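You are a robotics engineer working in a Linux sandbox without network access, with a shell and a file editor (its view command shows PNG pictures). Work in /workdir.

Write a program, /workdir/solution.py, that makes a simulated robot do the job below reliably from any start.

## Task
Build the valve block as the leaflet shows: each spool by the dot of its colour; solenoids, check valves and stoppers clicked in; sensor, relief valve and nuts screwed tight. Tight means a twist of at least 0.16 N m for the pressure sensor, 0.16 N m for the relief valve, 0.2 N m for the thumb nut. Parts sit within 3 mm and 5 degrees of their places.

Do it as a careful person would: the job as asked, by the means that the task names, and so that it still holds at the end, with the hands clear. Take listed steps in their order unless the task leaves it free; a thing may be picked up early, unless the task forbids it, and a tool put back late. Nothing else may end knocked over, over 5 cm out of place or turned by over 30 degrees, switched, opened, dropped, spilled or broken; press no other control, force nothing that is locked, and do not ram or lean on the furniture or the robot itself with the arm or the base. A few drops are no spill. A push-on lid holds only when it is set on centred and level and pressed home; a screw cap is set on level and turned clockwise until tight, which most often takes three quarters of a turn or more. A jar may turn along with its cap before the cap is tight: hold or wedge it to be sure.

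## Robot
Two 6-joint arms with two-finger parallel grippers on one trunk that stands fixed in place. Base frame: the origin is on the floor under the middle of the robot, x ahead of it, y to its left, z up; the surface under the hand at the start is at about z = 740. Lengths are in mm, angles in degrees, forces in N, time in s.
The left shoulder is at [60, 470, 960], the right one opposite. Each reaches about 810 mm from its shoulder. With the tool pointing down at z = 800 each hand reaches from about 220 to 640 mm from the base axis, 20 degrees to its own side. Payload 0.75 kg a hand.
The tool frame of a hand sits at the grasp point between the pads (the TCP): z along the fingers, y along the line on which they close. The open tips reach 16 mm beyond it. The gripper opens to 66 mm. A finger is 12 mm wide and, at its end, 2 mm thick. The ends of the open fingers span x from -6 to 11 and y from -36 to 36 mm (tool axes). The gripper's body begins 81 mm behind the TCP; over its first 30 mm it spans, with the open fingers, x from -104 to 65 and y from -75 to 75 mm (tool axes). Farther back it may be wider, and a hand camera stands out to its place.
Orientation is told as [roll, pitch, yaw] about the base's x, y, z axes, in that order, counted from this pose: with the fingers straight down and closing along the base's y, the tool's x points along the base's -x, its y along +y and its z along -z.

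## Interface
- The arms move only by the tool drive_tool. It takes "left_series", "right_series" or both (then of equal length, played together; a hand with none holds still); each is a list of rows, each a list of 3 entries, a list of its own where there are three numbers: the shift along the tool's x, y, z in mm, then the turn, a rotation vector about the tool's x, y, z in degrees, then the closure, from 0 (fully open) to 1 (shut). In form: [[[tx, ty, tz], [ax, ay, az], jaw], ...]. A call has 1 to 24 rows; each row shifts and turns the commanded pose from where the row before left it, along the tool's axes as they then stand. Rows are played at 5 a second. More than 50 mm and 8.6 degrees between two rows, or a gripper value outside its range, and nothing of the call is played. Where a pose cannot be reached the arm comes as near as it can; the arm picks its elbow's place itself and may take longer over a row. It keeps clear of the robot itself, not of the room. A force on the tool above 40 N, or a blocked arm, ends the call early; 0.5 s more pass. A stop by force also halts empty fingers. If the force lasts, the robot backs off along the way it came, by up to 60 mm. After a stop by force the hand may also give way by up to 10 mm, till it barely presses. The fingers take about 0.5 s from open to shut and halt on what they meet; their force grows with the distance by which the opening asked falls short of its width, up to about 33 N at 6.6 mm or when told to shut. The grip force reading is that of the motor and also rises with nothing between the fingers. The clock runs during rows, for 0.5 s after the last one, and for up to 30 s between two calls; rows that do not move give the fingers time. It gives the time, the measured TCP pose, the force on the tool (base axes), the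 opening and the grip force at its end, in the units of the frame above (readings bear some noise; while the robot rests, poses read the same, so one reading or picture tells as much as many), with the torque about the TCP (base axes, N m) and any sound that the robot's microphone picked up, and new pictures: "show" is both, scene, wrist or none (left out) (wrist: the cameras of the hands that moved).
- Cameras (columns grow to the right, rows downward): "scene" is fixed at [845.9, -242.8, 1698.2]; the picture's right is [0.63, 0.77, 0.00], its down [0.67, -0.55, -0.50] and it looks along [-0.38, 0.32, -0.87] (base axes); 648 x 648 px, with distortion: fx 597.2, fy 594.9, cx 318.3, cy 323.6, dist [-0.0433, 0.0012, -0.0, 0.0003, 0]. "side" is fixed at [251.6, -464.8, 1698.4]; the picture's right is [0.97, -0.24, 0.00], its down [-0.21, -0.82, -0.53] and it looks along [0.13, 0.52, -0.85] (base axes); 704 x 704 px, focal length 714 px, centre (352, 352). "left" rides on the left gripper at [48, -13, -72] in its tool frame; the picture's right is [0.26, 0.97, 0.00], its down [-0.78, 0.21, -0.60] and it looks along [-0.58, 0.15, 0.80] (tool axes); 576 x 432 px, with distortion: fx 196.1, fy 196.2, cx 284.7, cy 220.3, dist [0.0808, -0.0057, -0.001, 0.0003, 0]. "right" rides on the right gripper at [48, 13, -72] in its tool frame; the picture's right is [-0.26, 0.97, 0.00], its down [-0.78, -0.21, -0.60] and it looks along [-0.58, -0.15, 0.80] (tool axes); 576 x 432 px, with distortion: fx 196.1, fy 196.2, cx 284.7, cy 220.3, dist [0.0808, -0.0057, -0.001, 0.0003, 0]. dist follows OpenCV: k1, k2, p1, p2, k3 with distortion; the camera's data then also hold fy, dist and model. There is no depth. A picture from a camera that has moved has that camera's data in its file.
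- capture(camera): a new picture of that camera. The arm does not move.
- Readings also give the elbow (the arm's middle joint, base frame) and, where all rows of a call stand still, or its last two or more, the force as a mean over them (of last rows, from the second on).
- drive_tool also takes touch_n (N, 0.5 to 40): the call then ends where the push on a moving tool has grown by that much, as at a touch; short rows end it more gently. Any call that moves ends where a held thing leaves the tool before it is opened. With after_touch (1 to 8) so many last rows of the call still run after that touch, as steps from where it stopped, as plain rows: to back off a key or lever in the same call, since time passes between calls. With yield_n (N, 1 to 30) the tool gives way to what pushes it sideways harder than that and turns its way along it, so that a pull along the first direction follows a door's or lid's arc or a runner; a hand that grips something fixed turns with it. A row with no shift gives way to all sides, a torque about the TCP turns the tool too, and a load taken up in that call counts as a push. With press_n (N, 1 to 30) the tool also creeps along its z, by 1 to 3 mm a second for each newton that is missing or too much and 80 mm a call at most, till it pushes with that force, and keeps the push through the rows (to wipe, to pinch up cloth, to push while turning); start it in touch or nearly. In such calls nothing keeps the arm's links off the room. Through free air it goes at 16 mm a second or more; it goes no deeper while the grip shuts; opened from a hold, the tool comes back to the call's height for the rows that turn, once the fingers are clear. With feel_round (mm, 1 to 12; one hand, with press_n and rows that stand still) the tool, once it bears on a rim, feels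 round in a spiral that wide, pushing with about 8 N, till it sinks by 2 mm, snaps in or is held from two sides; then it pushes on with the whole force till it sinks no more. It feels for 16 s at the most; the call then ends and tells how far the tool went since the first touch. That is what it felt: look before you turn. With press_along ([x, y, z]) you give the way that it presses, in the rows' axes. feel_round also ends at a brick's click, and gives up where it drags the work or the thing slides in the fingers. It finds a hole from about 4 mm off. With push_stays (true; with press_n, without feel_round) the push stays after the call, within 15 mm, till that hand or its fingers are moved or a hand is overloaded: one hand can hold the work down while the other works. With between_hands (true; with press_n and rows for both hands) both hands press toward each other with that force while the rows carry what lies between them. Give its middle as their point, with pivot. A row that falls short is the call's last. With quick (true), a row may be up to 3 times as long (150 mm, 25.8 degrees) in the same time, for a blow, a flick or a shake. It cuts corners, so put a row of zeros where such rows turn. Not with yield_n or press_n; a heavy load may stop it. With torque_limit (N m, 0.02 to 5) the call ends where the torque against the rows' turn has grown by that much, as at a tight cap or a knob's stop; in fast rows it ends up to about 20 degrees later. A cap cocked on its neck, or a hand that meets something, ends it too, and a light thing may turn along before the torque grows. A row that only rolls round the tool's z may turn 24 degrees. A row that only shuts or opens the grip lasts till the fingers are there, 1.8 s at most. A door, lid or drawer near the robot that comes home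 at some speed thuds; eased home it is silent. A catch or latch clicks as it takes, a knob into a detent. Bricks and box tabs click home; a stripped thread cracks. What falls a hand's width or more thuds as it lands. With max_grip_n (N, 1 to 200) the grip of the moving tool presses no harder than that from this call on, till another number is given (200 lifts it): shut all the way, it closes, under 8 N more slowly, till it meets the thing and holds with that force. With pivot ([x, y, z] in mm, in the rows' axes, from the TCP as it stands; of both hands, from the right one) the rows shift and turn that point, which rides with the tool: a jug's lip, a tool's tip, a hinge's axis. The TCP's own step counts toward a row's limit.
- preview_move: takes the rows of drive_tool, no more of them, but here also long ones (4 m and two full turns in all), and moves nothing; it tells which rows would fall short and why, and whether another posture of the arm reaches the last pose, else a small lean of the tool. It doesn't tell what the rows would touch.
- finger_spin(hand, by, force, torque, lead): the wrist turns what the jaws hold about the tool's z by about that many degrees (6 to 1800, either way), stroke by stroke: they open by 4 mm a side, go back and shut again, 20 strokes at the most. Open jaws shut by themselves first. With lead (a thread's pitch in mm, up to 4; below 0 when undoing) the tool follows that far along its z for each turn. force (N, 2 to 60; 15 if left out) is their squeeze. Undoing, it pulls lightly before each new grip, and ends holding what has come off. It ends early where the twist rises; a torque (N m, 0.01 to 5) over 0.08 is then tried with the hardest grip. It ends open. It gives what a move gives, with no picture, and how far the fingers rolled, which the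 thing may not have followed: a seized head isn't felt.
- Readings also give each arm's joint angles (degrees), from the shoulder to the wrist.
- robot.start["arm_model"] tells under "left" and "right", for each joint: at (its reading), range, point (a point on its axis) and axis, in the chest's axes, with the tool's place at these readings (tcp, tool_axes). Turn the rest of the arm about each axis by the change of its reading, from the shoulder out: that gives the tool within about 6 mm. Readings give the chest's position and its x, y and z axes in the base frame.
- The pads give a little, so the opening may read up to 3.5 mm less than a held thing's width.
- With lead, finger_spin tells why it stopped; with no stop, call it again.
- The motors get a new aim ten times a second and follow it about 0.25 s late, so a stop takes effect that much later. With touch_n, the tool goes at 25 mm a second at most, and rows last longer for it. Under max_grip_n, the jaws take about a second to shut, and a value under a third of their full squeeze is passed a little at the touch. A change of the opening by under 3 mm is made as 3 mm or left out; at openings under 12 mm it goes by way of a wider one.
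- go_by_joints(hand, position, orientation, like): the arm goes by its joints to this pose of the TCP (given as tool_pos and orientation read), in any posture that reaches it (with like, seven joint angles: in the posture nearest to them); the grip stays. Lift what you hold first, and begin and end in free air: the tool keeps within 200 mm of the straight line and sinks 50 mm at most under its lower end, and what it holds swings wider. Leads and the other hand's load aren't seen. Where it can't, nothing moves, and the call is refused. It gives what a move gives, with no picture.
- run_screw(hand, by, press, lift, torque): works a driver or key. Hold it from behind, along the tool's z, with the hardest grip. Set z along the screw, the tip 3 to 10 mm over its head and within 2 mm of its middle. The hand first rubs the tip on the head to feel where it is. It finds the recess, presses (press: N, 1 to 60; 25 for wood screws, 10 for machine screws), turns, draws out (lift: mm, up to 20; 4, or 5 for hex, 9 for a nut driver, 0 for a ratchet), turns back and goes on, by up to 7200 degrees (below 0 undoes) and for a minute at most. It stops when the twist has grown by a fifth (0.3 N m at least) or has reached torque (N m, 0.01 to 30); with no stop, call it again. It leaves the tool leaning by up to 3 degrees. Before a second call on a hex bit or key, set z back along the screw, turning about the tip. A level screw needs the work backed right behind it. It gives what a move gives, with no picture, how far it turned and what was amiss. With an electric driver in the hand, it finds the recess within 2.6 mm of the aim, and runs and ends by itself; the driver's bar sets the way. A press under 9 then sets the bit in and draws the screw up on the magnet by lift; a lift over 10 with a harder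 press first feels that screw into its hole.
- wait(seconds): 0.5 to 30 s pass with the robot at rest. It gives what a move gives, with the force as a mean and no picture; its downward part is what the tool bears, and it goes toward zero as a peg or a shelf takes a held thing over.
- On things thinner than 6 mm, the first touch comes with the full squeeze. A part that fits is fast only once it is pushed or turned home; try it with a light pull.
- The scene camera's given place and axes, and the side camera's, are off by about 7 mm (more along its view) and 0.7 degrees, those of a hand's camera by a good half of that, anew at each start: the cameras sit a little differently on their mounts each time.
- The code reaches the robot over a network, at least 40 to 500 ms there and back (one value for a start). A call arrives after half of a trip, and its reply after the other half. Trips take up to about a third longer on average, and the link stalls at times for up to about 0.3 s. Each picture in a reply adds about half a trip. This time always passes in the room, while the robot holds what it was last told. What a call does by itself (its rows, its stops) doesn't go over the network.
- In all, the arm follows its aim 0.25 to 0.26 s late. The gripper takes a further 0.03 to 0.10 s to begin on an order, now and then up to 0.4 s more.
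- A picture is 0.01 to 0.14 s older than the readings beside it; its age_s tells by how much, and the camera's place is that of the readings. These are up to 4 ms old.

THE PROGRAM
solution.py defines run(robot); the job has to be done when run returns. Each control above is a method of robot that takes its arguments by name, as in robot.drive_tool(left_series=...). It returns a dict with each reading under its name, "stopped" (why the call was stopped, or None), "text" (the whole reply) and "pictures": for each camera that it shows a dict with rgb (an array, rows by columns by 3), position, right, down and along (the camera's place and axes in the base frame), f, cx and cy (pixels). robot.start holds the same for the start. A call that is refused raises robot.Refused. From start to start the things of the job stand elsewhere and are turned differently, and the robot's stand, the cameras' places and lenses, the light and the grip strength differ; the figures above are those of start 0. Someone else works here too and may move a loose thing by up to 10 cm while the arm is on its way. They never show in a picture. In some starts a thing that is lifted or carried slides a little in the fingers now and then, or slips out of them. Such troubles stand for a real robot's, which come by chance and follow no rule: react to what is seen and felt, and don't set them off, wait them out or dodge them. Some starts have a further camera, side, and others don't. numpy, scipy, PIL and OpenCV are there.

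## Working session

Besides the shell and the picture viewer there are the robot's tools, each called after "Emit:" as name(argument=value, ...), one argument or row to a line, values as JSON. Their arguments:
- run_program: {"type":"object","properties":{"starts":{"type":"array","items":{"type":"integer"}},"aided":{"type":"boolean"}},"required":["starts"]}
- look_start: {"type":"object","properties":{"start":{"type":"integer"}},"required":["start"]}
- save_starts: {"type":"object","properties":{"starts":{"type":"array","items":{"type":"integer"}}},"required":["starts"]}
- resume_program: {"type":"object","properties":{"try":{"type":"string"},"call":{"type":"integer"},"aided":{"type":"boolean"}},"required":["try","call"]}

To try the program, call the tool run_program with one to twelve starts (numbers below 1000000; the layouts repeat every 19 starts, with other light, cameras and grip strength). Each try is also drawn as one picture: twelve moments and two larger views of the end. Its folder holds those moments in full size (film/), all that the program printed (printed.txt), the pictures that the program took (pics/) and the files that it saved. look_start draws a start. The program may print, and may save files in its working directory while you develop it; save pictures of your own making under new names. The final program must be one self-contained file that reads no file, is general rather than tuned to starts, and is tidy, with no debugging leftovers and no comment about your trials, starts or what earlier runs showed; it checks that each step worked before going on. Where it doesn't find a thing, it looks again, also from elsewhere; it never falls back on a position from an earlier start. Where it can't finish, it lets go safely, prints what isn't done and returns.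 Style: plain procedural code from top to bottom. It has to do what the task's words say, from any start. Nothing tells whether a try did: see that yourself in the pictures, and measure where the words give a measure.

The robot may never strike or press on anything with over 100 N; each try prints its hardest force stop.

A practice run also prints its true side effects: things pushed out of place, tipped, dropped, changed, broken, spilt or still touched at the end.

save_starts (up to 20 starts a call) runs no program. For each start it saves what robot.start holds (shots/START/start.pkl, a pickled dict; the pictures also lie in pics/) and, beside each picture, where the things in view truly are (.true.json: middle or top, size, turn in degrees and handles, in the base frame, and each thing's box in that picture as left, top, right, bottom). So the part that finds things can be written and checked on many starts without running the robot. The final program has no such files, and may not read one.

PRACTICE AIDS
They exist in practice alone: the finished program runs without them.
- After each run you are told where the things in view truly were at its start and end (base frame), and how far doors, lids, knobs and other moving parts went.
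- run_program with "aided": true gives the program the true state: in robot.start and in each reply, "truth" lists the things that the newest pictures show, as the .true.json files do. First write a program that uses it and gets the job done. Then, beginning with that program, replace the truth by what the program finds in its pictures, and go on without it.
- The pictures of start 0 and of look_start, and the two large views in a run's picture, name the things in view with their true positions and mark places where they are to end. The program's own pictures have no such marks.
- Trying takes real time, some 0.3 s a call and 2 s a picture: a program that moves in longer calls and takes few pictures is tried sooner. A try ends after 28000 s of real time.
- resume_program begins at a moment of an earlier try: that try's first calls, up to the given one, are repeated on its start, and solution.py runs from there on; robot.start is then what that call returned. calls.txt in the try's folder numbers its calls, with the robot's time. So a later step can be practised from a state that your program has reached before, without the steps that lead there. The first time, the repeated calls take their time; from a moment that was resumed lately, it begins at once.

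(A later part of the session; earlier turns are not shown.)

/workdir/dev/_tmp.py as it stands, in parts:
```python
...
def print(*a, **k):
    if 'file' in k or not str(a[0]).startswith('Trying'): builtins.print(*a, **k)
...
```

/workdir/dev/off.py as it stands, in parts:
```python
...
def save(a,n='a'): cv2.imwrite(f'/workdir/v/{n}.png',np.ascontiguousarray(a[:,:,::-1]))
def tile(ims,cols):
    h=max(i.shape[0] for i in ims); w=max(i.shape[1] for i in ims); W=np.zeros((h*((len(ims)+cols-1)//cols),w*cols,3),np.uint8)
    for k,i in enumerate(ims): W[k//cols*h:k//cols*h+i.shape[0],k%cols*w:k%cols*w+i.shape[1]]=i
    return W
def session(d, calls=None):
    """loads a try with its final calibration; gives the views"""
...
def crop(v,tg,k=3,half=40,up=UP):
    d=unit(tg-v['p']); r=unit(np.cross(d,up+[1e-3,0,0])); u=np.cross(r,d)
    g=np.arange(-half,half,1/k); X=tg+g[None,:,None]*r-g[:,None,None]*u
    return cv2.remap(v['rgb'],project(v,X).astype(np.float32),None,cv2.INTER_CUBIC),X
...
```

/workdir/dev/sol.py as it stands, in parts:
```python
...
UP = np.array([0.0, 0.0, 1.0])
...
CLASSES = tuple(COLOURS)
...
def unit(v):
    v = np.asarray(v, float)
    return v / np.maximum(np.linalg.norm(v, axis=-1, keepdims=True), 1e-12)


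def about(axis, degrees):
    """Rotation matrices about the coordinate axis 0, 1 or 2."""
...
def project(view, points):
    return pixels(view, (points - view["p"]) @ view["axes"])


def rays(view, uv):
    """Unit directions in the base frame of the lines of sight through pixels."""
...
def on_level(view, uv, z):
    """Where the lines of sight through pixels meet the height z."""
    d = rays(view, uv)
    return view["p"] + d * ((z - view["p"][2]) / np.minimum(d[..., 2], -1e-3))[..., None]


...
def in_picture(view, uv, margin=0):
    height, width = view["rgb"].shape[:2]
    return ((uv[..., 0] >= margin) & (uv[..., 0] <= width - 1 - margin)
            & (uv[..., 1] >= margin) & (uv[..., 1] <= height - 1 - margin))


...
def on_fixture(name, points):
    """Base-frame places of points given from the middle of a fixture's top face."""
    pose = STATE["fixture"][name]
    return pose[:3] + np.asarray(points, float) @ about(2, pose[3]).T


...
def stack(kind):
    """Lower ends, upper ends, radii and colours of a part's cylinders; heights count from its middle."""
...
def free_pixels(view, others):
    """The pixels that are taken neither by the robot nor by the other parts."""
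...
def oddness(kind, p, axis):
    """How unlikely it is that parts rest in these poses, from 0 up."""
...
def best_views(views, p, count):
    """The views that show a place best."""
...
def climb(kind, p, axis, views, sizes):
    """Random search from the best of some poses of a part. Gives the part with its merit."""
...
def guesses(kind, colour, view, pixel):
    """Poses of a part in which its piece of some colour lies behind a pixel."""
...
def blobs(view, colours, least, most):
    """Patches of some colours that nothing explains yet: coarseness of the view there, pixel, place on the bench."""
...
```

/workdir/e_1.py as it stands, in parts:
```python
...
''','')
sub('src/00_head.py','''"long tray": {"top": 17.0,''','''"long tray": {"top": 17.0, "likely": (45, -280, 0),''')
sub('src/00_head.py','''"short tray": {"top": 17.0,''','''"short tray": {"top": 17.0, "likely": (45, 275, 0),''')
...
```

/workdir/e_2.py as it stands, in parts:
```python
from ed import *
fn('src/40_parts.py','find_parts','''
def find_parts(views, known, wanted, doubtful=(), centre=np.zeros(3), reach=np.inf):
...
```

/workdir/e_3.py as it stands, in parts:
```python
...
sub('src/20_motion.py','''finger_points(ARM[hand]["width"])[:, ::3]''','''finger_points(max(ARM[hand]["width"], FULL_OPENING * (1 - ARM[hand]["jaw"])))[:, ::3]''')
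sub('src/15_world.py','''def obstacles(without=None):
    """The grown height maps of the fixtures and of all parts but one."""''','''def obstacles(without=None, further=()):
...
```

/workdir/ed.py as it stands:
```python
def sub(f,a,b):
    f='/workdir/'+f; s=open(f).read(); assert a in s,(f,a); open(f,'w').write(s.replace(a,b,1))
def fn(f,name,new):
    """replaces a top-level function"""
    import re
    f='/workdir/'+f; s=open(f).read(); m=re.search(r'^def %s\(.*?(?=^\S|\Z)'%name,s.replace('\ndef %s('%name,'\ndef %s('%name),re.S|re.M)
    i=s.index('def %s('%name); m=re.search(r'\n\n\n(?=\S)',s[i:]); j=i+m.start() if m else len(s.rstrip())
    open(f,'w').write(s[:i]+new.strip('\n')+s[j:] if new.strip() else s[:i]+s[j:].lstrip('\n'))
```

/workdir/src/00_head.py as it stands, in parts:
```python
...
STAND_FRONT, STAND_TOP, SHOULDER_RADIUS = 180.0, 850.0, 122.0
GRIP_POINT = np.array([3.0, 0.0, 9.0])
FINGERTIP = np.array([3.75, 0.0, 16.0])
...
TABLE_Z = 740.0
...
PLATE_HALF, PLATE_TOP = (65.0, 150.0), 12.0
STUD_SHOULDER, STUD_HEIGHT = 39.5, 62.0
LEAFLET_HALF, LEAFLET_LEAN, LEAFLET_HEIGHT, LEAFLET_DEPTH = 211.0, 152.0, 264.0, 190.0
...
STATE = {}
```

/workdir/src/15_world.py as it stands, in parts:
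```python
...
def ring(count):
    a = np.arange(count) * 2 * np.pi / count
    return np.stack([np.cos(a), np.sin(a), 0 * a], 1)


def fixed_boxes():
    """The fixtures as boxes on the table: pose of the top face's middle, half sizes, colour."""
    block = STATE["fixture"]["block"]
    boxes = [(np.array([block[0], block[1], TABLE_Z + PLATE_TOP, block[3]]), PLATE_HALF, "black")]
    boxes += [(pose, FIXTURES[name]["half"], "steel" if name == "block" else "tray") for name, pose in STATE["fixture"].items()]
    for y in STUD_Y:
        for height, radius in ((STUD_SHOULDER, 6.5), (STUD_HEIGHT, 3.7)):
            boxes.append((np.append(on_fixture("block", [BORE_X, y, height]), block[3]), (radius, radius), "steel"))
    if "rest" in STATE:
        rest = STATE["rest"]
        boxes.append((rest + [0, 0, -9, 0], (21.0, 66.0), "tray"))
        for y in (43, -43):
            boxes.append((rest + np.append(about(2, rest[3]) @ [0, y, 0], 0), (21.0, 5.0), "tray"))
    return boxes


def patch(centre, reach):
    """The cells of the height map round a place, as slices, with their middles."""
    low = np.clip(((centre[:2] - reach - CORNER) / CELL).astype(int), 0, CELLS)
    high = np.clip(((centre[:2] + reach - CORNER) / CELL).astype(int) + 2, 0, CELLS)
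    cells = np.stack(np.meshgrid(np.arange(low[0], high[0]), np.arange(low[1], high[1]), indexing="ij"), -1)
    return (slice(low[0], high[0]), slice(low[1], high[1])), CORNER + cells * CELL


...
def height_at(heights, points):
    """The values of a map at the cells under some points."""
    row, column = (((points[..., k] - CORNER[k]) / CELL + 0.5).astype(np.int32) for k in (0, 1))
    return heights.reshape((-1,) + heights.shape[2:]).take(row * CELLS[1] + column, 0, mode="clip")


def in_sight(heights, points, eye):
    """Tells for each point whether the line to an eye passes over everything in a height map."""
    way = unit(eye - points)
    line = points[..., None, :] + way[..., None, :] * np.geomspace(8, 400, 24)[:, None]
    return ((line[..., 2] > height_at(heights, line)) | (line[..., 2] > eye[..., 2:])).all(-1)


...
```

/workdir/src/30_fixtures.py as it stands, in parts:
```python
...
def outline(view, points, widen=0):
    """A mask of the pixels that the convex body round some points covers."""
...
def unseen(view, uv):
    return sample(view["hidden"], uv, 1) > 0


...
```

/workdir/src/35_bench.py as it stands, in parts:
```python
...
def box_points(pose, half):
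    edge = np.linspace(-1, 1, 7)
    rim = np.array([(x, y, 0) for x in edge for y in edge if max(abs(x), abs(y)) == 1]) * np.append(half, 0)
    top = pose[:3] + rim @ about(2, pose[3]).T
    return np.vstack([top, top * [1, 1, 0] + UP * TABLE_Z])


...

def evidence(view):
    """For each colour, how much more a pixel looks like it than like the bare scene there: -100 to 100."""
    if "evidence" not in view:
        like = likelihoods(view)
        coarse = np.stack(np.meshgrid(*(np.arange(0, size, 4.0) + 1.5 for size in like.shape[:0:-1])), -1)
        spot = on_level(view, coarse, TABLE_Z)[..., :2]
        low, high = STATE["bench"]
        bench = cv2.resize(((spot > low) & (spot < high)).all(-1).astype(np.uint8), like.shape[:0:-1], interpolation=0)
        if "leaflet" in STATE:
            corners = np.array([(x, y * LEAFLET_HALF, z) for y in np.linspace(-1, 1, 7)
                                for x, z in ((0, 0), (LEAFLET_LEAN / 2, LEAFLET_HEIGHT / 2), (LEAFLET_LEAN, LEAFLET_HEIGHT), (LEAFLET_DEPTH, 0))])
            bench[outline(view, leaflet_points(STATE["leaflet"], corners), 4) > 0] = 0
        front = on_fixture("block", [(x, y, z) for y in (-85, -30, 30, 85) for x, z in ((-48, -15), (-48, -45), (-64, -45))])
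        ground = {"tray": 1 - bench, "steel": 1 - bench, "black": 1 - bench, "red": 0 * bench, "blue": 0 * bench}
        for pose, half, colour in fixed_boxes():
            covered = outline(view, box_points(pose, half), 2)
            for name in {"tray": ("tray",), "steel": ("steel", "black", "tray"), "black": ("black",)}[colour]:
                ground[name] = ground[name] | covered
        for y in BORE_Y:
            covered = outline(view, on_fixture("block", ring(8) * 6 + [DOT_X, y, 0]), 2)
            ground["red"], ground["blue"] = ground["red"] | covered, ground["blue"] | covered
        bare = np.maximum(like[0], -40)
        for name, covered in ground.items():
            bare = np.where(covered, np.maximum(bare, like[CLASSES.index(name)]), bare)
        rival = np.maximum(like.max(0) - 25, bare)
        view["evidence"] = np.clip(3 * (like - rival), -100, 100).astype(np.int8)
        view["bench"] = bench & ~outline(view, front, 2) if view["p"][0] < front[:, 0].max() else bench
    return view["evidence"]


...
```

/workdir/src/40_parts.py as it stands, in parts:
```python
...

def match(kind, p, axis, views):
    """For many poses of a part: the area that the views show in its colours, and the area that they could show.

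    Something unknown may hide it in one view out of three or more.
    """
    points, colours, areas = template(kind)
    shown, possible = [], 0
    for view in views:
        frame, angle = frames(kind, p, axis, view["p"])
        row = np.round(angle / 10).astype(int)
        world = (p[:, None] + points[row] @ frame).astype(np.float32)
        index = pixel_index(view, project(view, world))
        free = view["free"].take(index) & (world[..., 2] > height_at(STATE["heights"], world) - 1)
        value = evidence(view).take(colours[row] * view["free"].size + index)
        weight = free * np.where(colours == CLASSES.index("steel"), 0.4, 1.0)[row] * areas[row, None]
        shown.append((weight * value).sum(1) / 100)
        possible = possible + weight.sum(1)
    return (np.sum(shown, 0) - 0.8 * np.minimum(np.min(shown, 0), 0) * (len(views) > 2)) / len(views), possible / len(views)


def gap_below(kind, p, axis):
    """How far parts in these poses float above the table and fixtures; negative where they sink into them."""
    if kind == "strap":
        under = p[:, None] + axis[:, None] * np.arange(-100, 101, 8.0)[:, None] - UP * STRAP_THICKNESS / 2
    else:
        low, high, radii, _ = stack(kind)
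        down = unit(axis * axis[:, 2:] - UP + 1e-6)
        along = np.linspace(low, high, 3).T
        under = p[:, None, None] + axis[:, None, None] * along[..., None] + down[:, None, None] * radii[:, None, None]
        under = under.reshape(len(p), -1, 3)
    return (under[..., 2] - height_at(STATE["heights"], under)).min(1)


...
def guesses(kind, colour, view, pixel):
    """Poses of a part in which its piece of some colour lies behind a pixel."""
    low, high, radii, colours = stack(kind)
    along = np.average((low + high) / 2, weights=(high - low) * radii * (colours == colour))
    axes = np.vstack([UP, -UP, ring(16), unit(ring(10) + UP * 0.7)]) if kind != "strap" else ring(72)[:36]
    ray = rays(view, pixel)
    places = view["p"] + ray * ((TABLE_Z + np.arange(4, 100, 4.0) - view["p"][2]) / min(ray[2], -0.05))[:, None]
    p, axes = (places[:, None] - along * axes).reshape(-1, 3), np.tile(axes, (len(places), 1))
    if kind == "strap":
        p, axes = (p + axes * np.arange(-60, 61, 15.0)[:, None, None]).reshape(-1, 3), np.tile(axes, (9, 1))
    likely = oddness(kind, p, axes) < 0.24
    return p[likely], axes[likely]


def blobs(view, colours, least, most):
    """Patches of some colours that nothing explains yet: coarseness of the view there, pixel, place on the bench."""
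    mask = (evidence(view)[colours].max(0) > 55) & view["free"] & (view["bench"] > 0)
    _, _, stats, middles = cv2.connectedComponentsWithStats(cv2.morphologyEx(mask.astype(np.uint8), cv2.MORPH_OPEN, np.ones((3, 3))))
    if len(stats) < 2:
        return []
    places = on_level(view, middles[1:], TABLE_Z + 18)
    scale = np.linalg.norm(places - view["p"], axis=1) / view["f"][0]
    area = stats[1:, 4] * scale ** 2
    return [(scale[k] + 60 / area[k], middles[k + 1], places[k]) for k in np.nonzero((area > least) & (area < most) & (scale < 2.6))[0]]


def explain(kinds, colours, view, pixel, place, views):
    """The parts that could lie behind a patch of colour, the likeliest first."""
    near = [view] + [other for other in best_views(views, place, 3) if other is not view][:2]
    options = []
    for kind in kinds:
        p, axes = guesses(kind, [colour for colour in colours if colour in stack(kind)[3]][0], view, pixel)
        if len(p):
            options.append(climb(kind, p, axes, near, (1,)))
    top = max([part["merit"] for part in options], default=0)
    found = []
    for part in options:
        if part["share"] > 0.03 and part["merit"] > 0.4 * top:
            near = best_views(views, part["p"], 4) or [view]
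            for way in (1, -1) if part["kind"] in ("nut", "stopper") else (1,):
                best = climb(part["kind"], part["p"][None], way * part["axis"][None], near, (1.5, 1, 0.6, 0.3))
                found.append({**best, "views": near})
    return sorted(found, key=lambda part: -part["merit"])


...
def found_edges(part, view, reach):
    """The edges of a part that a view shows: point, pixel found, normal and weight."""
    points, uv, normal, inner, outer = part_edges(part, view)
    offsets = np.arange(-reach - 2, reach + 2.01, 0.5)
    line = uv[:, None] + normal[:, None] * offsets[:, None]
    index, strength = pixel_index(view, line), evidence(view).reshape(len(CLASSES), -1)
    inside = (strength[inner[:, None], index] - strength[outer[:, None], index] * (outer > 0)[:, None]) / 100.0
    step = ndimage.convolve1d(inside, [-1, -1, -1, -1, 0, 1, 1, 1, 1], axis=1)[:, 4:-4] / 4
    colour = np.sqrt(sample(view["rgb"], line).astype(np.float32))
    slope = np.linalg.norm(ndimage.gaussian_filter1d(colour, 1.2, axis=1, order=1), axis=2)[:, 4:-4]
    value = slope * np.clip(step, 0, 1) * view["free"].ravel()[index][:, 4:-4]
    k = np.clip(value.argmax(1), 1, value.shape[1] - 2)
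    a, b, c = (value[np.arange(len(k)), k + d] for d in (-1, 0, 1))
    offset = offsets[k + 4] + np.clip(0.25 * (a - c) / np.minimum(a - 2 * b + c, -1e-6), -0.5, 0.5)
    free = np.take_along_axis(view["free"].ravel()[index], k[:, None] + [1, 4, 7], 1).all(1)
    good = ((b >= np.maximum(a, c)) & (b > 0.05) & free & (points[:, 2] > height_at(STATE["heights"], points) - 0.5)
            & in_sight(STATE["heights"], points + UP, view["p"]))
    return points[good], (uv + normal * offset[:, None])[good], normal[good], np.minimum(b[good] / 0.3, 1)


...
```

View /workdir/v/a.png

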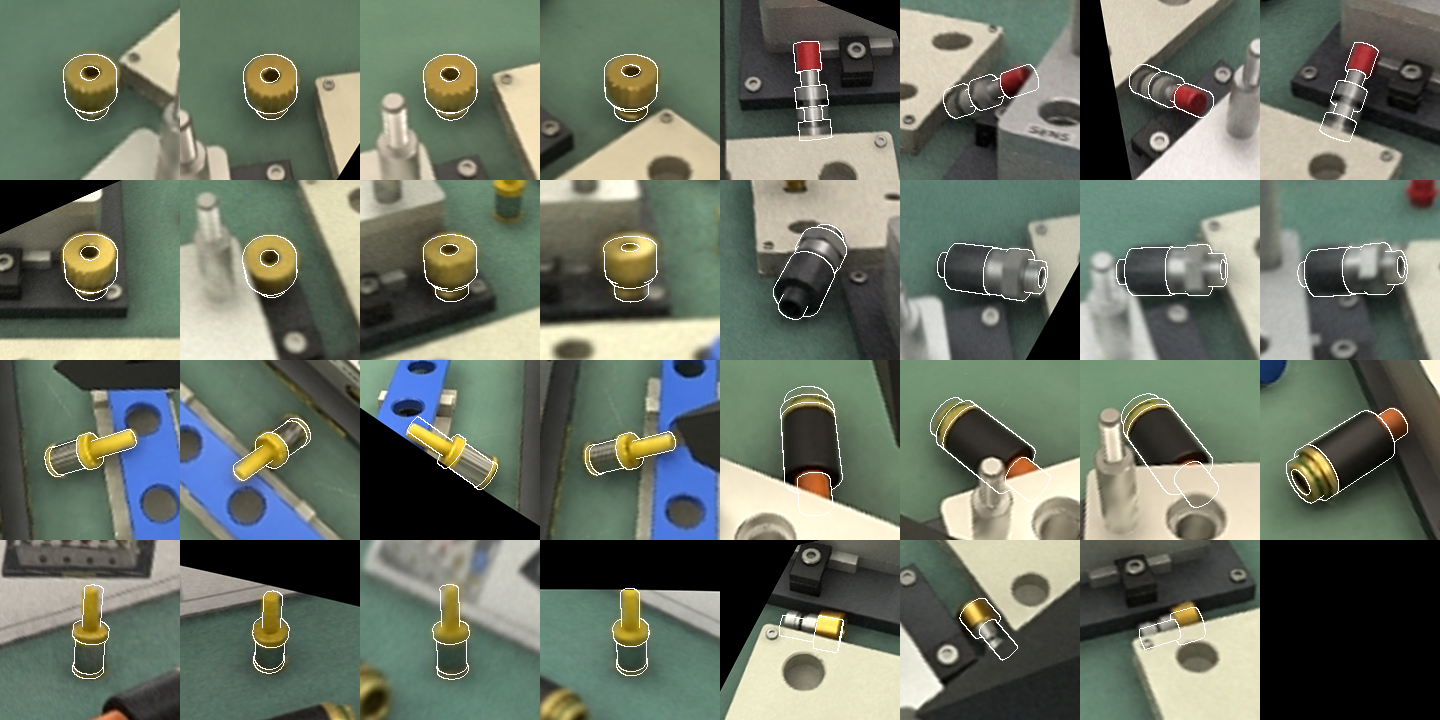

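```bash
cd /workdir && cat > t57.py <<'E'
import sys,re; sys.path.insert(0,'dev')
from off import *
V,L=session('runs/022_start8',range(1,31)); v=[v for v in V if v['n']==18][0]; P=np.array([547,-38,756.])
for x in V: free_pixels(x,[])
p,ax=guesses('nut',CLASSES.index('brass'),v,project(v,P)); print(len(p), np.unique(ax.round(1),axis=0)[:5], np.abs(p-P).sum(1).min())
print(oddness('nut',np.array([[547,-38,754.]]),UP[None]), stack('nut'))
print([c for c in [CLASSES.index('yellow'),CLASSES.index('brass')] if c in stack('nut')[3]])
near=[v]+best_views(V,P,2)
r=climb('nut',p,ax,near,(1,)); print(r)
for b in blobs(v,[CLASSES.index('yellow'),CLASSES.index('brass')],50,1500): print(b)
print(project(v,P))
print([(x['n']) for x in best_views(V,on_level(v,project(v,P),758),3)])
E
python3 t57.py
```

```text
73 [[-1.   0.   0. ]
 [-0.9 -0.4  0. ]
 [-0.9  0.4  0. ]
 [-0.8  0.   0.6]
 [-0.7 -0.7  0. ]] 1.1805951685060734
[0.24] (array([-13.,  -4.,  -1.]), array([-4., -1., 13.]), array([ 8.5, 11. , 13. ]), array([8, 8, 8]))
[8]
{'kind': 'nut', 'p': array([549.97, -40.55, 755.29]), 'axis': array([ 0.66, -0.47,  0.58]), 'merit': np.float64(240.87264652353724), 'share': np.float64(0.5578990811598147)}
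(np.float64(1.2808934358291317), array([77.2 ,  6.73]), array([556.2 , -25.09, 758.  ]))
(np.float64(1.5069586439369516), array([192.67, 100.82]), array([544.28,  68.42, 758.  ]))
(np.float64(2.385981382162308), array([346.64, 136.28]), array([345.79, 276.28, 758.  ]))
[ 60.33 -29.73]
[7, 16, 17]
```

```bash
cd /workdir && cat > e_4.py <<'E'
from ed import *
sub('src/40_parts.py','down = unit(axis * axis[:, 2:] - UP + 1e-6)','down = unit(axis * axis[:, 2:] - UP + [1e-6, 0, 0])')
sub('src/40_parts.py','''        free = view["free"].take(index) & (world[..., 2] > height_at(STATE["heights"], world) - 1)
        value = evidence(view).take(colours[row] * view["free"].size + index)
        weight = free * np.where(colours == CLASSES.index("steel"), 0.4, 1.0)[row] * areas[row, None]
        shown.append((weight * value).sum(1) / 100)
        possible = possible + weight.sum(1)
''','''        value = evidence(view).take(colours[row] * view["free"].size + index)
        free = view["free"].take(index) & before_fixtures(view, world, index)
        shiny = (colours == CLASSES.index("steel"))[row]
        weight = free * np.where(shiny, 0.4, 1.0) * areas[row, None]
        shown.append((weight * np.maximum(value, np.where(shiny, -50, -100))).sum(1) / 100)
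        possible = possible + (weight * np.where(value == 0, 0.3, 1.0)).sum(1)
''')
sub('src/40_parts.py','''def match(kind''','''def before_fixtures(view, points, index):
    """Tells for points at some pixels whether they lie in front of the table and the fixtures."""
    return ((points - view["p"].astype(np.float32)) ** 2).sum(-1) < (view["depth"].take(index) + 2.0) ** 2


def match(kind''')
sub('src/40_parts.py','''    good = ((b >= np.maximum(a, c)) & (b > 0.05) & free & (points[:, 2] > height_at(STATE["heights"], points) - 0.5)
            & in_sight(STATE["heights"], points + UP, view["p"]))
''','''    good = ((b >= np.maximum(a, c)) & (b > 0.05) & free & (points[:, 2] > height_at(STATE["heights"], points) - 0.5)
            & before_fixtures(view, points, index[:, len(offsets) // 2]))
''')
sub('src/35_bench.py','''def evidence(view):''','''def fixture_depth(view):
    """How far each pixel's line of sight runs till it meets the table or a fixture."""
    height, width = view["rgb"].shape[:2]
    ways = rays(view, np.stack(np.meshgrid(np.arange(0.5, width, 2), np.arange(0.5, height, 2)), -1)).astype(np.float32)
    depth = (TABLE_Z - view["p"][2]) / np.minimum(ways[..., 2], -0.01)
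    for pose, half, _ in fixed_boxes():
        covered, frame = outline(view, box_points(pose, half), 3)[::2, ::2] > 0, about(2, pose[3])
        sides = np.array([[-half[0], -half[1], -200], [half[0], half[1], 0]]) - (view["p"] - pose[:3]) @ frame
        meets = sides[:, None] / (ways[covered] @ frame + 1e-9)
        entry = meets.min(0).max(1)
        depth[covered] = np.where((entry > 0) & (entry < meets.max(0).min(1)), np.minimum(depth[covered], entry), depth[covered])
    return cv2.resize(depth.astype(np.float32), (width, height), interpolation=0)


def evidence(view):''')
sub('src/35_bench.py','''        view["bench"] = bench &''','''        view["depth"] = fixture_depth(view)
        view["bench"] = bench &''')
sub('src/40_parts.py','''ring(16), unit(ring(10) + UP * 0.7)])''','''ring(16), unit(ring(12) + UP * 0.7), unit(ring(10) - UP * 0.35)])''')
sub('src/40_parts.py','''    return [(scale[k] + 60 / area[k], middles[k + 1], places[k]) for k in np.nonzero((area > least) & (area < most) & (scale < 2.6))[0]]''',
'''    cut = ~in_picture(view, middles[1:], 15) | unseen(view, middles[1:, None] + ring(6)[:, :2] * 12).any(1)
    return [(scale[k] + 60 / area[k] + cut[k], middles[k + 1], places[k])
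            for k in np.nonzero((area > least) & (area < most) & (scale < 2.6) & within_reach(places))[0]]''')
sub('src/15_world.py','''def patch(centre''','''def within_reach(places):
    return np.min([np.linalg.norm(places[..., :2] - shoulder[:2], axis=-1) for shoulder in STATE["shoulder"].values()], 0) < FARTHEST


def patch(centre''')
sub('src/00_head.py','''GRIP_POINT =''','''FARTHEST = 790.0  # from a shoulder to a part that may still be got at
GRIP_POINT =''')
E
python3 e_4.py && python3 build.py >/dev/null;  python3 t52.py '021_*' '022_*' | cut -c1-330
```

```text
021_start12 11s  | rv 515,-152,775 t0 sh0.64; se 541,217,753 t90 sh0.69
021_start0 11s  | rv 526,-149,775 t0 sh0.64; se 628,-259,752 t90 sh0.50
021_start16 12s MISS check valve 293,-252,748 t90; MISS nut 487,-225,765 t0 | rv 520,-351,774 t0 sh0.63; WRONG check valve 484,-232,767 t11 sh0.55; se 608,-152,753 t90 sh0.56
021_start13 12s  | rv 454,-381,770 t0 sh0.59; se 571,-87,753 t90 sh0.60
021_start6 10s  | rv 587,-169,753 t90 sh0.55; se 311,-142,753 t90 sh0.52
021_start2 11s  | rv 521,-347,772 t0 sh0.64; se 528,-150,753 t90 sh0.58
022_start1 11s  | rv 575,-207,774 t0 sh0.65; se 321,-150,753 t90 sh0.53
022_start10 12s  | rv 527,-448,773 t0 sh0.66; se 538,-87,753 t90 sh0.63
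022_start11 10s  | rv 516,-155,775 t0 sh0.64; se 521,-42,758 t106 sh0.48
022_start14 11s  | rv 571,61,753 t84 sh0.61; se 324,-66,753 t90 sh0.64
022_start15 11s  | rv 599,-285,754 t90 sh0.56; se 454,-422,753 t90 sh0.63
022_start17 11s  | rv 578,-299,751 t84 sh0.51; se 572,-192,753 t89 sh0.59
022_start3 10s  | rv 579,-93,774 t0 sh0.65; se 633,230,753 t90 sh0.55
022_start4 10s  | rv 579,-415,754 t85 sh0.68; se 558,-191,753 t90 sh0.55
022_start5 11s MISS strainer 625,175,763 t0 | rv 571,98,753 t85 sh0.64; se 570,13,759 t75 sh0.50
022_start7 10s  | rv 576,-298,774 t0 sh0.61; se 662,-361,753 t90 sh0.60
022_start8 10s  | rv 522,-151,774 t0 sh0.66; se 290,-79,753 t90 sh0.53
022_start9 12s  | rv 650,-99,753 t82 sh0.63; se 651,-216,753 t90 sh0.48
```

```bash
cd /workdir && python3 t56.py 021_start16 nut 487,-225,765 a1; python3 t56.py 022_start5 strainer 625,175,763 a2; cat > t57.py <<'E'
import sys,re; sys.path.insert(0,'dev')
from off import *
V,L=session('runs/022_start11',range(1,31)); 
ims=[]
for y in (130,-130):
    P=on_fixture('block',[0,y,-40])
    for v in best_views(V,P,3):
        im,X=crop(v,P,3,50)
        for z,c in ((-45,(255,0,0)),(-30,(0,255,0))):
          for x in range(-30,31,10):
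            for dy in (110,120,130,140,150):
                q=on_fixture('block',[x,np.sign(y)*dy,z]); D=np.linalg.norm(unit(X-v['p'])-unit(q-v['p']),axis=2); a=np.unravel_index(D.argmin(),D.shape)
                if z==-30: cv2.circle(im,(int(a[1]),int(a[0])),1+(x==0),c,-1)
        ims.append(im)
save(tile(ims,6))
E
python3 t57.py
```

```text
 seed 17 ['solenoid', 'nut', 'check valve'] ['check valve 485,-230,766 t1 sh0.56 m181']
 seed 17 ['solenoid', 'nut'] []
best nut 487,-223,765 t0 sh0.66 m430 [(23, '0.71/1.09'), (18, '0.54/0.96'), (24, '0.66/1.10'), (27, '0.73/0.83')]
 seed 21 ['solenoid', 'strainer'] ['strainer 627,177,761 t52 sh0.18 m65']
 seed 21 ['solenoid', 'strainer'] []
 seed 19 ['solenoid', 'strainer'] []
 seed 7 ['solenoid', 'strainer'] ['strainer 625,177,762 t47 sh0.19 m70']
 seed 8 ['solenoid', 'strainer'] []
 seed 15 ['solenoid', 'strainer'] []
 seed 9 ['solenoid', 'strainer'] []
best strainer 624,175,764 t3 sh0.44 m196 [(8, '0.40/0.94'), (21, '0.47/0.93'), (19, '0.45/0.94'), (7, '0.51/0.79')]
```

View /workdir/v/a.png

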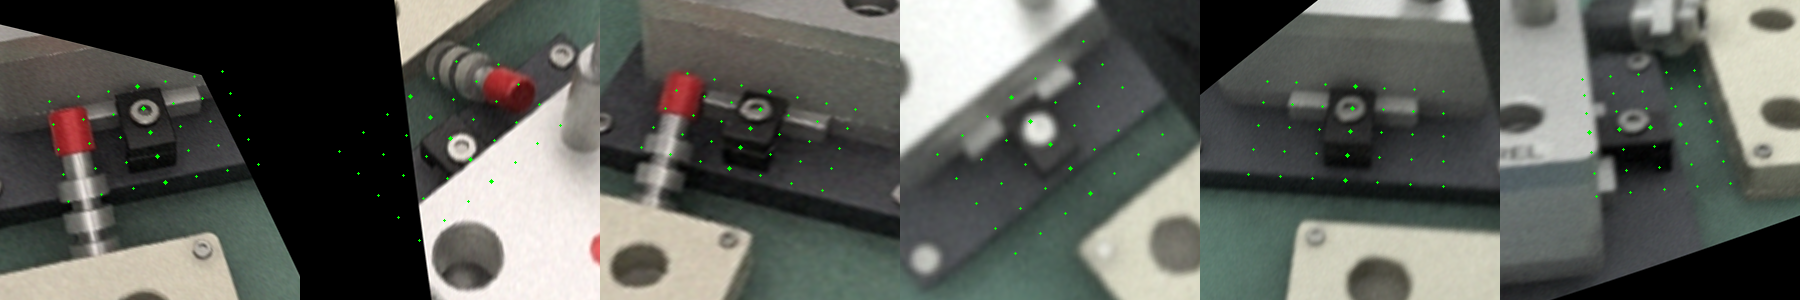

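```bash
cd /workdir && cat > e_4.py <<'E'
from ed import *
fn('src/40_parts.py','guesses','''def piece_height(kind, colours):
    """How far from a part's middle its piece in some colours lies."""
    low, high, radii, own = stack(kind)
    return np.average((low + high) / 2, weights=(high - low) * radii * np.isin(own, colours))


def guesses(kind, colours, places):
    """Poses of a part in which its piece in some colours lies at one of some places: the upright ones, and the others."""
    lying = np.vstack([-UP, ring(16), unit(ring(12) + UP * 0.7), unit(ring(10) - UP * 0.35)])
    for axes in (UP[None], lying) if kind != "strap" else (ring(72)[:36],):
        p, axes = (places[:, None] - piece_height(kind, colours) * axes).reshape(-1, 3), np.tile(axes, (len(places), 1))
        if kind == "strap":
            p, axes = (p + axes * np.arange(-60, 61, 15.0)[:, None, None]).reshape(-1, 3), np.tile(axes, (9, 1))
        likely = oddness(kind, p, axes) < 0.26
        if likely.any():
            yield p[likely], axes[likely]
''')
fn('src/40_parts.py','explain','''def explain(kinds, colours, view, pixel, place, views):
    """The parts that could lie behind a patch of colour, the likeliest first."""
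    ray = rays(view, pixel)
    places = view["p"] + ray * ((TABLE_Z + np.arange(4, 100, 4.0) - view["p"][2]) / min(ray[2], -0.05))[:, None]
    near = [view] + [other for other in best_views(views, place, 3) if other is not view][:2]
    first = [climb(kind, p, axes, near, (1,)) for kind in kinds for p, axes in guesses(kind, colours, places)]
    best = max(first, key=lambda part: part["merit"], default={"share": 0})
    if best["share"] < 0.03:
        return []
    anchor = best["p"] + best["axis"] * piece_height(best["kind"], colours)
    near, places = best_views(views, anchor, 4) or [view], anchor + np.vstack([0 * UP, np.eye(3) * 5, np.eye(3) * -5])
    second = [best] + [climb(kind, p, axes, near, (1,)) for kind in kinds for p, axes in guesses(kind, colours, places)]
    top = max(part["merit"] for part in second)
    found = [{**climb(part["kind"], part["p"][None], part["axis"][None], near, (1.5, 1, 0.6, 0.3)), "views": near}
             for part in second if part["merit"] > 0.5 * top]
    return sorted(found, key=lambda part: -part["merit"])
''')
sub('src/15_world.py','''    if "rest" in STATE:''','''    for side in (1, -1):
        for y, height, half, colour in CLAMP:
            boxes.append((np.append(on_fixture("block", [0, side * y, height]), block[3]), half, colour))
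    if "rest" in STATE:''')
sub('src/00_head.py','''STUD_SHOULDER,''','''CLAMP = ((122, -30, (8.0, 11.0), "black"), (113, -38, (21.0, 4.0), "steel"))  # at each end of the block: y, top, half sizes
STUD_SHOULDER,''')
E
python3 e_4.py && python3 build.py >/dev/null;  python3 t52.py '021_*' '022_*' '019_*'| cut -c1-330
```

```text
021_start12 12s  | rv 517,-152,775 t0 sh0.64; se 540,217,753 t90 sh0.65
021_start0 12s  | rv 526,-149,775 t0 sh0.64; se 628,-260,753 t90 sh0.50
021_start16 12s  | rv 520,-351,774 t0 sh0.64; se 608,-152,753 t90 sh0.56
021_start13 12s  | rv 454,-382,774 t0 sh0.58; se 571,-87,752 t90 sh0.64
021_start6 11s  | rv 586,-169,754 t90 sh0.48; se 311,-144,753 t90 sh0.54
021_start2 13s  | rv 520,-347,773 t0 sh0.66; se 528,-150,753 t90 sh0.58
022_start1 12s  | rv 575,-207,774 t0 sh0.65; se 321,-150,753 t90 sh0.53
022_start10 12s  | rv 526,-448,773 t0 sh0.66; se 538,-87,753 t90 sh0.63
022_start11 10s  | rv 516,-155,775 t0 sh0.64; se 521,-42,758 t106 sh0.48
022_start14 10s  | rv 571,61,753 t90 sh0.62; se 324,-66,753 t90 sh0.64
022_start15 11s  | rv 601,-285,752 t82 sh0.59; se 454,-422,753 t90 sh0.63
022_start17 12s  | rv 578,-299,750 t85 sh0.59; se 572,-192,753 t89 sh0.59
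022_start3 11s  | rv 579,-93,774 t0 sh0.65; se 633,230,753 t90 sh0.55
022_start4 11s  | rv 579,-415,754 t85 sh0.68; se 558,-191,753 t90 sh0.55
022_start5 12s  | rv 571,100,753 t90 sh0.67; se 573,13,761 t90 sh0.47
022_start7 10s  | rv 575,-298,776 t0 sh0.65; se 662,-361,753 t90 sh0.60
022_start8 13s  | rv 522,-151,774 t0 sh0.65; se 290,-79,753 t90 sh0.53
022_start9 16s  | rv 650,-100,753 t86 sh0.62; se 651,-216,753 t90 sh0.48multiprocessing.pool.RemoteTraceback: 
"""
Traceback (most recent call last):
  File "/workdir/t52.py", line 5, in one
    s=int(d.split('start')[1]); n=max(int(re.match(r'\[(\d+)',l).group(1)) for l in open(d+'/log.txt') if ' rss ' in l and 'END' not in l)
                                  ~~~^^^^^^^^^^^^^^^^^^^^^^^^^^^^^^^^^^^^^^^^^^^^^^^^^^^^^^^^^^^^^^^^^^^^^^^^^^^^^^^^^^^^^^^^^^^^^^^^^^^^^
ValueError: max() iterable argument is empty
"""

The above exception was the direct cause of the following exception:

Traceback (most recent call last):
  File "/workdir/t52.py", line 22, in <module>
    with Pool(2) as P: P.map(one,D,1)
                       ~~~~~^^^^^^^^^
ValueError: max() iterable argument is empty
```

```bash
cd /workdir && grep -v ' \. ' runs/022_start7/log.txt | grep -E 'push|TROUBLE|make_room|measure <solenoid 6|take_up|put_down|loose <(strap|solenoid)' | cut -c1-150 | head -42
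```

```text
[29|151]    loose <strap 375,-49,761 t90 y90 sh0.75>
[29|151]    loose <solenoid 338,103,754 t90 y149 sh0.47>
[29|151]    loose <solenoid 625,-157,755 t89 y-138 sh0.50>
[29|151]    loose <solenoid 616,-10,754 t90 y-48 sh0.45>
[29|151]    loose <solenoid 628,372,754 t86 y87 sh0.44>
[29|151]  make_room <solenoid 616,-10,754 t90 y-48 sh0.45> [18]
[32|193]     measure <solenoid 616,-9,754 t90 y-48 sh0.53 sn1.25> 2 e -0.6,-1.1,0.2 t90 y-48
[32|193]  make_room <solenoid 616,-9,754 t90 y-48 sh0.53> [18]
[32|193]   look_before <right strainer 403,-190,764 b-7 cost 0/16 -> push 0,65,0>
[36|236]   push_aside <right strainer 404,-189,763 b-7 cost 0/16 -> push 0,65,0>
[36|236]    take_up <right strainer 404,-189,763 b-7 cost 0/16 -> push 0,65,0>
[45|260]  put_down right <strainer 540,-509,764 t0 y0> 0.1,1.0,0.0
[54|285]  take_up <right red spool 398,101,766 b-30 cost 0/2 -> seat 522,-70,784>
[76|330]  take_up <right red spool 340,185,766 b-38 cost 0/4 -> seat 521,18,784>
[93|370]  take_up <left blue spool 440,150,764 b-30 cost 0/3 -> seat 521,-26,784>
[111|408]   TROUBLE the blue spool did not go in
[111|408]  put_down left <blue spool 498,457,764 t0 y0> 0.6,-0.8,-0.0
[124|450]  take_up <left blue spool 487,446,748 b-53 cost 0/7 -> seat 521,-26,784>
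[134|467]   TROUBLE the arm was stopped on its way: stopped in row 5 (left hand): the held thing left the tool; the commanded pose is now the measured
[138|479]    loose <strap 375,-49,761 t90 y90 sh0.75>
[138|479]    loose <solenoid 335,107,754 t90 y151 sh0.59>
[138|479]    loose <solenoid 625,-157,755 t89 y-138 sh0.50>
[138|479]    loose <solenoid 616,56,754 t90 y-48 sh0.53>
[138|479]    loose <solenoid 628,372,754 t86 y87 sh0.44>
[144|500]  take_up <left blue spool 567,423,748 b-90 cost 0/15 -> table 330,625,748>
[148|510]  put_down left <blue spool 330,625,748 t90 y30> -0.5,0.9,-0.0
[157|530]  take_up <left blue spool 332,623,748 b-53 cost 0/6 -> seat 521,-26,784>
[178|580]  take_up <left blue spool 375,37,752 b-60*[-30  -4] cost 0/28 -> table 330,471,748>
[183|590]   TROUBLE the fingers missed the blue spool
[187|607]  take_up <right blue spool 375,37,752 b-90*[-30   4] cost 0/30 -> table 330,-327,748>
[192|618]   TROUBLE the fingers missed the blue spool
[223|725]    loose <solenoid 335,107,754 t90 y151 sh0.59>
[223|725]    loose <solenoid 625,-157,755 t89 y-138 sh0.50>
[223|725]    loose <solenoid 616,56,754 t90 y-48 sh0.53>
[223|725]    loose <solenoid 628,372,754 t86 y87 sh0.44>
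[223|725]    loose <strap 345,-48,756 t84 y68 sh0.73>
[227|741]  take_up <left blue spool 370,395,764 b45 cost 0/8 -> seat 522,-114,784>
[245|789]    measure <solenoid 629,372,754 t90 y85 sh0.50 sn1.26> 2 e -2.0,0.3,0.2 t90 y86
[245|789]  take_up <left solenoid 629,372,754 b-45 cost 0/7 -> seat 522,-70,820>
[250|798]   TROUBLE the fingers did not get down beside the solenoid
[253|809]  take_up <left solenoid 338,104,754 b53 cost 0/8 -> seat 521,18,820>
[272|855]    measure <solenoid 624,-157,754 t90 y-136 sh0.48 sn1.14> 2 e -0.2,-0.4,-0.0 t90 y-137
```

```bash
cd /workdir && f() { awk -v a=$2 -v b=$3 'match($0,/^\[([0-9]+)/,m) && m[1]>=a && m[1]<=b' runs/$1/log.txt | sed -e 's/  */ /g' -e 's/; the commanded pose is now the measured//' -e 's/stopped in row/stop/' | cut -c1-140; }; f 022_start7 40 44;  f 022_start7 100 123 | grep -v -E 'review|best_move'; f 022_start7 176 193 | grep -v -E 'review|= look'
```

```text
[40|246] . r 6 -94.1,-140.1,37.1 m -0.4,-0.7,0.7 F 0,-0,-3 T0.03 w6.5 e -0.1,-1.1,0.8 t0 y36
[41|249] . r 11 100.1,-21.6,39.3 m 1.6,-1.3,-0.1 F -2,-1,0 T0.03 w6.5 e -0.6,-0.1,1.0 t31 y13
[42|251] . r 6 97.4,-21.4,3.9 m -1.1,-1.0,-2.6 F -0,-0,0 T-0.01 w6.5 e -0.8,-0.4,1.5 t31 y13
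[43|253] . r 5 96.4,-21.0,-7.5 m -1.8,-0.5,-1.6 F -2,-1,1 T-0.03 w6.5 e -0.7,-0.7,1.0 t31 y14
[44|258] . r 20 97.8,50.9,-7.0 m -0.7,-0.7,-1.4 F -4,-5,1 T0.03 w6.5 e -0.6,-0.7,1.3 t31 y14
[100|389] . l 7 21.9,21.4,54.7 m -0.4,-0.3,1.4 F 1,0,0 T-0.01 w10.3 e 1.3,-1.7,-0.4 t1 y110
[100|389] lead_in left blue spool 521.7,-26.8,845.5
[101|391] . l 5 22.3,20.7,44.1 m 0.1,-1.0,1.8 F -0,-0,1 T-0.01 w10.3 e 0.9,-1.0,-0.8 t1 y109
[102|392] . l 4 22.7,20.1,38.4 m 0.4,-1.7,5.1 F -3,2,5 T0.01 w10.3 e 1.5,-1.3,-0.1 t1 y109
[103|394] . l 3 23.1,20.4,38.2 m 0.9,-1.4,4.9 F -4,4,12 T-0.01 w10.3 e 1.1,-1.5,0.1 t0 y109
[103|394] feel_for_hole left 521.7,-26.8,845.5 10
[104|395] . l 1 23.3,20.2,38.6 m 0.2,-0.2,0.4 F -1,1,2 T0.00 w10.3 e 0.9,-1.3,-0.3 t0 y109
[105|399] . l 3 27.7,16.2,32.0 m 4.6,-4.2,-6.2 F -2,1,1 T0.05 w10.7 stop 3 (left hand): it sank and bears again, or is held from two sides; 
[106|400] . l 0 27.6,16.3,32.0 m 4.5,-4.0,-6.2 F -1,1,0 T0.00 w10.7 e -1.8,2.1,0.3 t16 y104
[106|400] = feel_for_hole 527.1,-32.2,845.5 
[107|401] . l 3 29.5,14.4,31.8 m 1.5,-2.3,12.0 F -6,7,10 T0.03 w10.7 e -2.6,2.6,0.5 t20 y103
[108|403] . l 3 30.1,14.6,31.5 m 2.1,-2.0,11.7 F -4,4,14 T-0.02 w10.7 e -3.1,2.4,0.8 t21 y103
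[109|404] . l 3 30.0,14.0,30.9 m 2.0,-2.7,11.0 F -3,4,18 T0.01 w10.7 e -3.0,3.0,1.5 t21 y102
[109|404] = lead_in False 
[110|406] . l 2 30.0,14.6,31.5 m 0.0,0.6,0.6 F -2,2,-1 T0.03 w10.7 e -2.9,2.5,0.8 t21 y102
[111|408] . l 6 29.1,15.3,70.7 m -0.5,1.1,-3.6 F -0,0,-1 T0.00 w10.7 e -1.9,1.7,1.6 t19 y102
[111|408] TROUBLE the blue spool did not go in
[111|408] put_down left <blue spool 498,457,764 t0 y0> 0.6,-0.8,-0.0
[112|414] . l 19 -2.3,508.1,34.8 m -0.9,3.5,-1.4 F -3,0,0 T0.01 w10.7 PIC e 2.6,1.6,2.5 t19 y5
[113|416] . l 4 -0.6,506.7,-1.8 m 0.9,2.0,0.1 F 0,1,0 T0.00 w10.7 e 1.6,2.0,2.1 t19 y4
[114|417] . l 4 0.4,506.3,-10.3 m 1.8,1.4,1.5 F 0,0,2 T0.04 w10.7 e 1.5,1.4,2.6 t19 y4
[115|418] . l 1 0.4,506.2,-10.3 m 0.0,-0.1,-0.0 F -0,-1,0 T-0.01 w10.7 e 1.5,1.4,2.6 t19 y4
[116|420] . l 2 0.4,506.2,-10.3 m 0.0,-0.1,0.0 F 1,-0,-1 T0.04 w20.6 e -14.4,-12.7,-14.4 t90 y-50
[117|422] . l 6 0.8,506.2,33.6 m 0.4,0.1,-1.2 F 0,0,-2 T-0.02 w20.6 
[117|422] look_before <left blue spool 498,457,764 b30 cost 0/4 -> seat 521,-26,784>
[118|424] . l 0 1.1,506.2,34.6 m 0.7,0.1,-0.2 F 0,-0,-0 T0.02 w20.6 
[119|431] . l 24 11.1,568.0,1.3 m -0.9,-9.0,3.4 F -4,-1,1 T-0.02 w66.0 
[120|432] . l 5 12.2,578.1,-1.7 m 0.2,1.0,0.3 F -3,-1,1 T-0.03 w66.0 PIC 
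[121|437] . l 16 6.9,503.8,37.5 m 0.1,-1.2,1.7 F -1,-0,1 T-0.01 w66.0 PIC 
[121|437] measure <blue spool 489,456,765 t13 y-171 sh-0.35 sn0.66> 2 e -2.8,-11.1,-17.2 t90 y-50
[121|437] measure <blue spool 488,446,748 t90 y-141 sh0.50 sn0.71> 2 e -1.7,-0.5,0.1 t90 y-50
[121|437] = look_before False 
[121|437] look_before <left blue spool 488,446,748 b-53 cost 0/7 -> seat 521,-26,784>
[122|440] . l 0 6.0,503.7,37.0 m -0.7,-1.3,1.2 F -2,0,-1 T-0.02 w66.0 
[123|446] . l 22 7.6,462.2,20.7 m -0.4,-0.1,-0.3 F -4,0,0 T0.05 w66.0 PIC 
[176|573] . l 0 15.4,24.2,64.8 m 0.6,-1.2,2.3 F 0,0,-0 T0.04 w20.6 e 0.0,0.0,0.0 t0 y52
[177|576] . l 8 -171.6,78.2,22.4 m -3.9,-2.0,1.0 F 1,-2,-2 T-0.05 w65.5 PIC 
[178|580] . l 16 -126.8,90.3,8.5 m 0.1,0.6,1.1 F -2,2,0 T0.03 w65.5 PIC 
[178|580] measure <blue spool 373,30,757 t69 y139 sh-0.50 sn0.06> 2 nt
[178|580] take_up <left blue spool 375,37,752 b-60*[-30 -4] cost 0/28 -> table 330,471,748>
[179|583] . l 6 -127.6,88.8,-19.5 m -0.7,-0.9,1.1 F 0,-1,2 T0.04 w65.5 
[180|585] . l 5 -129.0,90.4,-38.3 m -2.2,0.8,-0.7 F -2,1,2 T-0.03 w65.5 
[181|587] . l 3 -125.7,89.7,-37.6 m 1.1,0.1,-0.1 F -0,0,2 T-0.03 w26.7 
[182|588] . l 2 -133.9,92.2,-36.3 m -7.1,2.5,1.2 F -10,14,14 T0.16 w61.3 
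[183|590] . l 6 -132.9,91.6,7.9 m 0.4,0.1,-0.8 F -0,-0,-2 T-0.02 w63.8 
[183|590] TROUBLE the fingers missed the blue spool
[183|590] best_move [<blue spool 375,37,752 t75 y99 sh0.75>] [<blue spool 522,-114,784 t0 y0>]
[183|590] = best_move <right blue spool 375,37,752 b-90*[-30 4] cost 0/30 -> table 330,-327,748> 
[183|590] look_before <right blue spool 375,37,752 b-90*[-30 4] cost 0/30 -> table 330,-327,748>
[184|594] . r 0 -199.9,-510.9,222.0 m -0.4,0.6,-0.9 F -1,0,-0 T0.00 w20.6 
[185|598] . l 14 -196.8,609.5,225.2 m 2.7,1.0,2.3 F 2,0,1 T0.05 w63.8 
[186|603] . r 20 -100.2,70.3,27.7 m -2.1,2.2,0.1 F -4,-4,1 T-0.03 w65.5 PIC 
[187|607] . r 12 -121.8,83.7,9.4 m -0.5,1.5,0.3 F 2,3,-1 T0.00 w65.5 PIC 
[187|607] measure <blue spool 372,32,756 t90 y95 sh0.00 sn0.00> 2 nt
[187|607] measure <strap 331,-45,747 t76 y59 sh0.75 sn0.24> 1 e 9.6,-2.8,7.0 t6 y-112
[187|607] take_up <right blue spool 375,37,752 b-90*[-30 4] cost 0/30 -> table 330,-327,748>
[188|610] . r 6 -121.8,81.9,-19.5 m -0.5,-0.3,-0.7 F -0,-2,1 T-0.02 w65.5 
[189|612] . r 5 -121.3,83.1,-36.3 m -0.2,0.7,-0.7 F -1,0,0 T0.02 w65.5 
[190|614] . r 3 -121.3,83.1,-36.4 m -0.2,0.7,-0.8 F -2,-1,1 T-0.05 w26.8 
[191|615] . r 2 -122.0,83.6,-36.4 m -0.9,1.2,-0.8 F -0,-1,1 T-0.01 w63.8 
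[192|618] . r 6 -121.4,83.3,7.4 m 0.6,-0.3,-1.1 F 1,0,-2 T0.03 w63.8 
[192|618] TROUBLE the fingers missed the blue spool
[192|618] best_move [<blue spool 375,37,752 t75 y99 sh0.75>] [<blue spool 522,-114,784 t0 y0>]
[192|618] = best_move <left blue spool 375,37,752 b-82*[-15 -9] cost 0/31 -> table 330,471,748> 
[192|618] look_before <left blue spool 375,37,752 b-82*[-15 -9] cost 0/31 -> table 330,471,748>
[193|621] . l 0 -199.6,609.6,224.4 m -0.1,1.1,1.6 F -1,-0,-1 T-0.02 w63.8 
```

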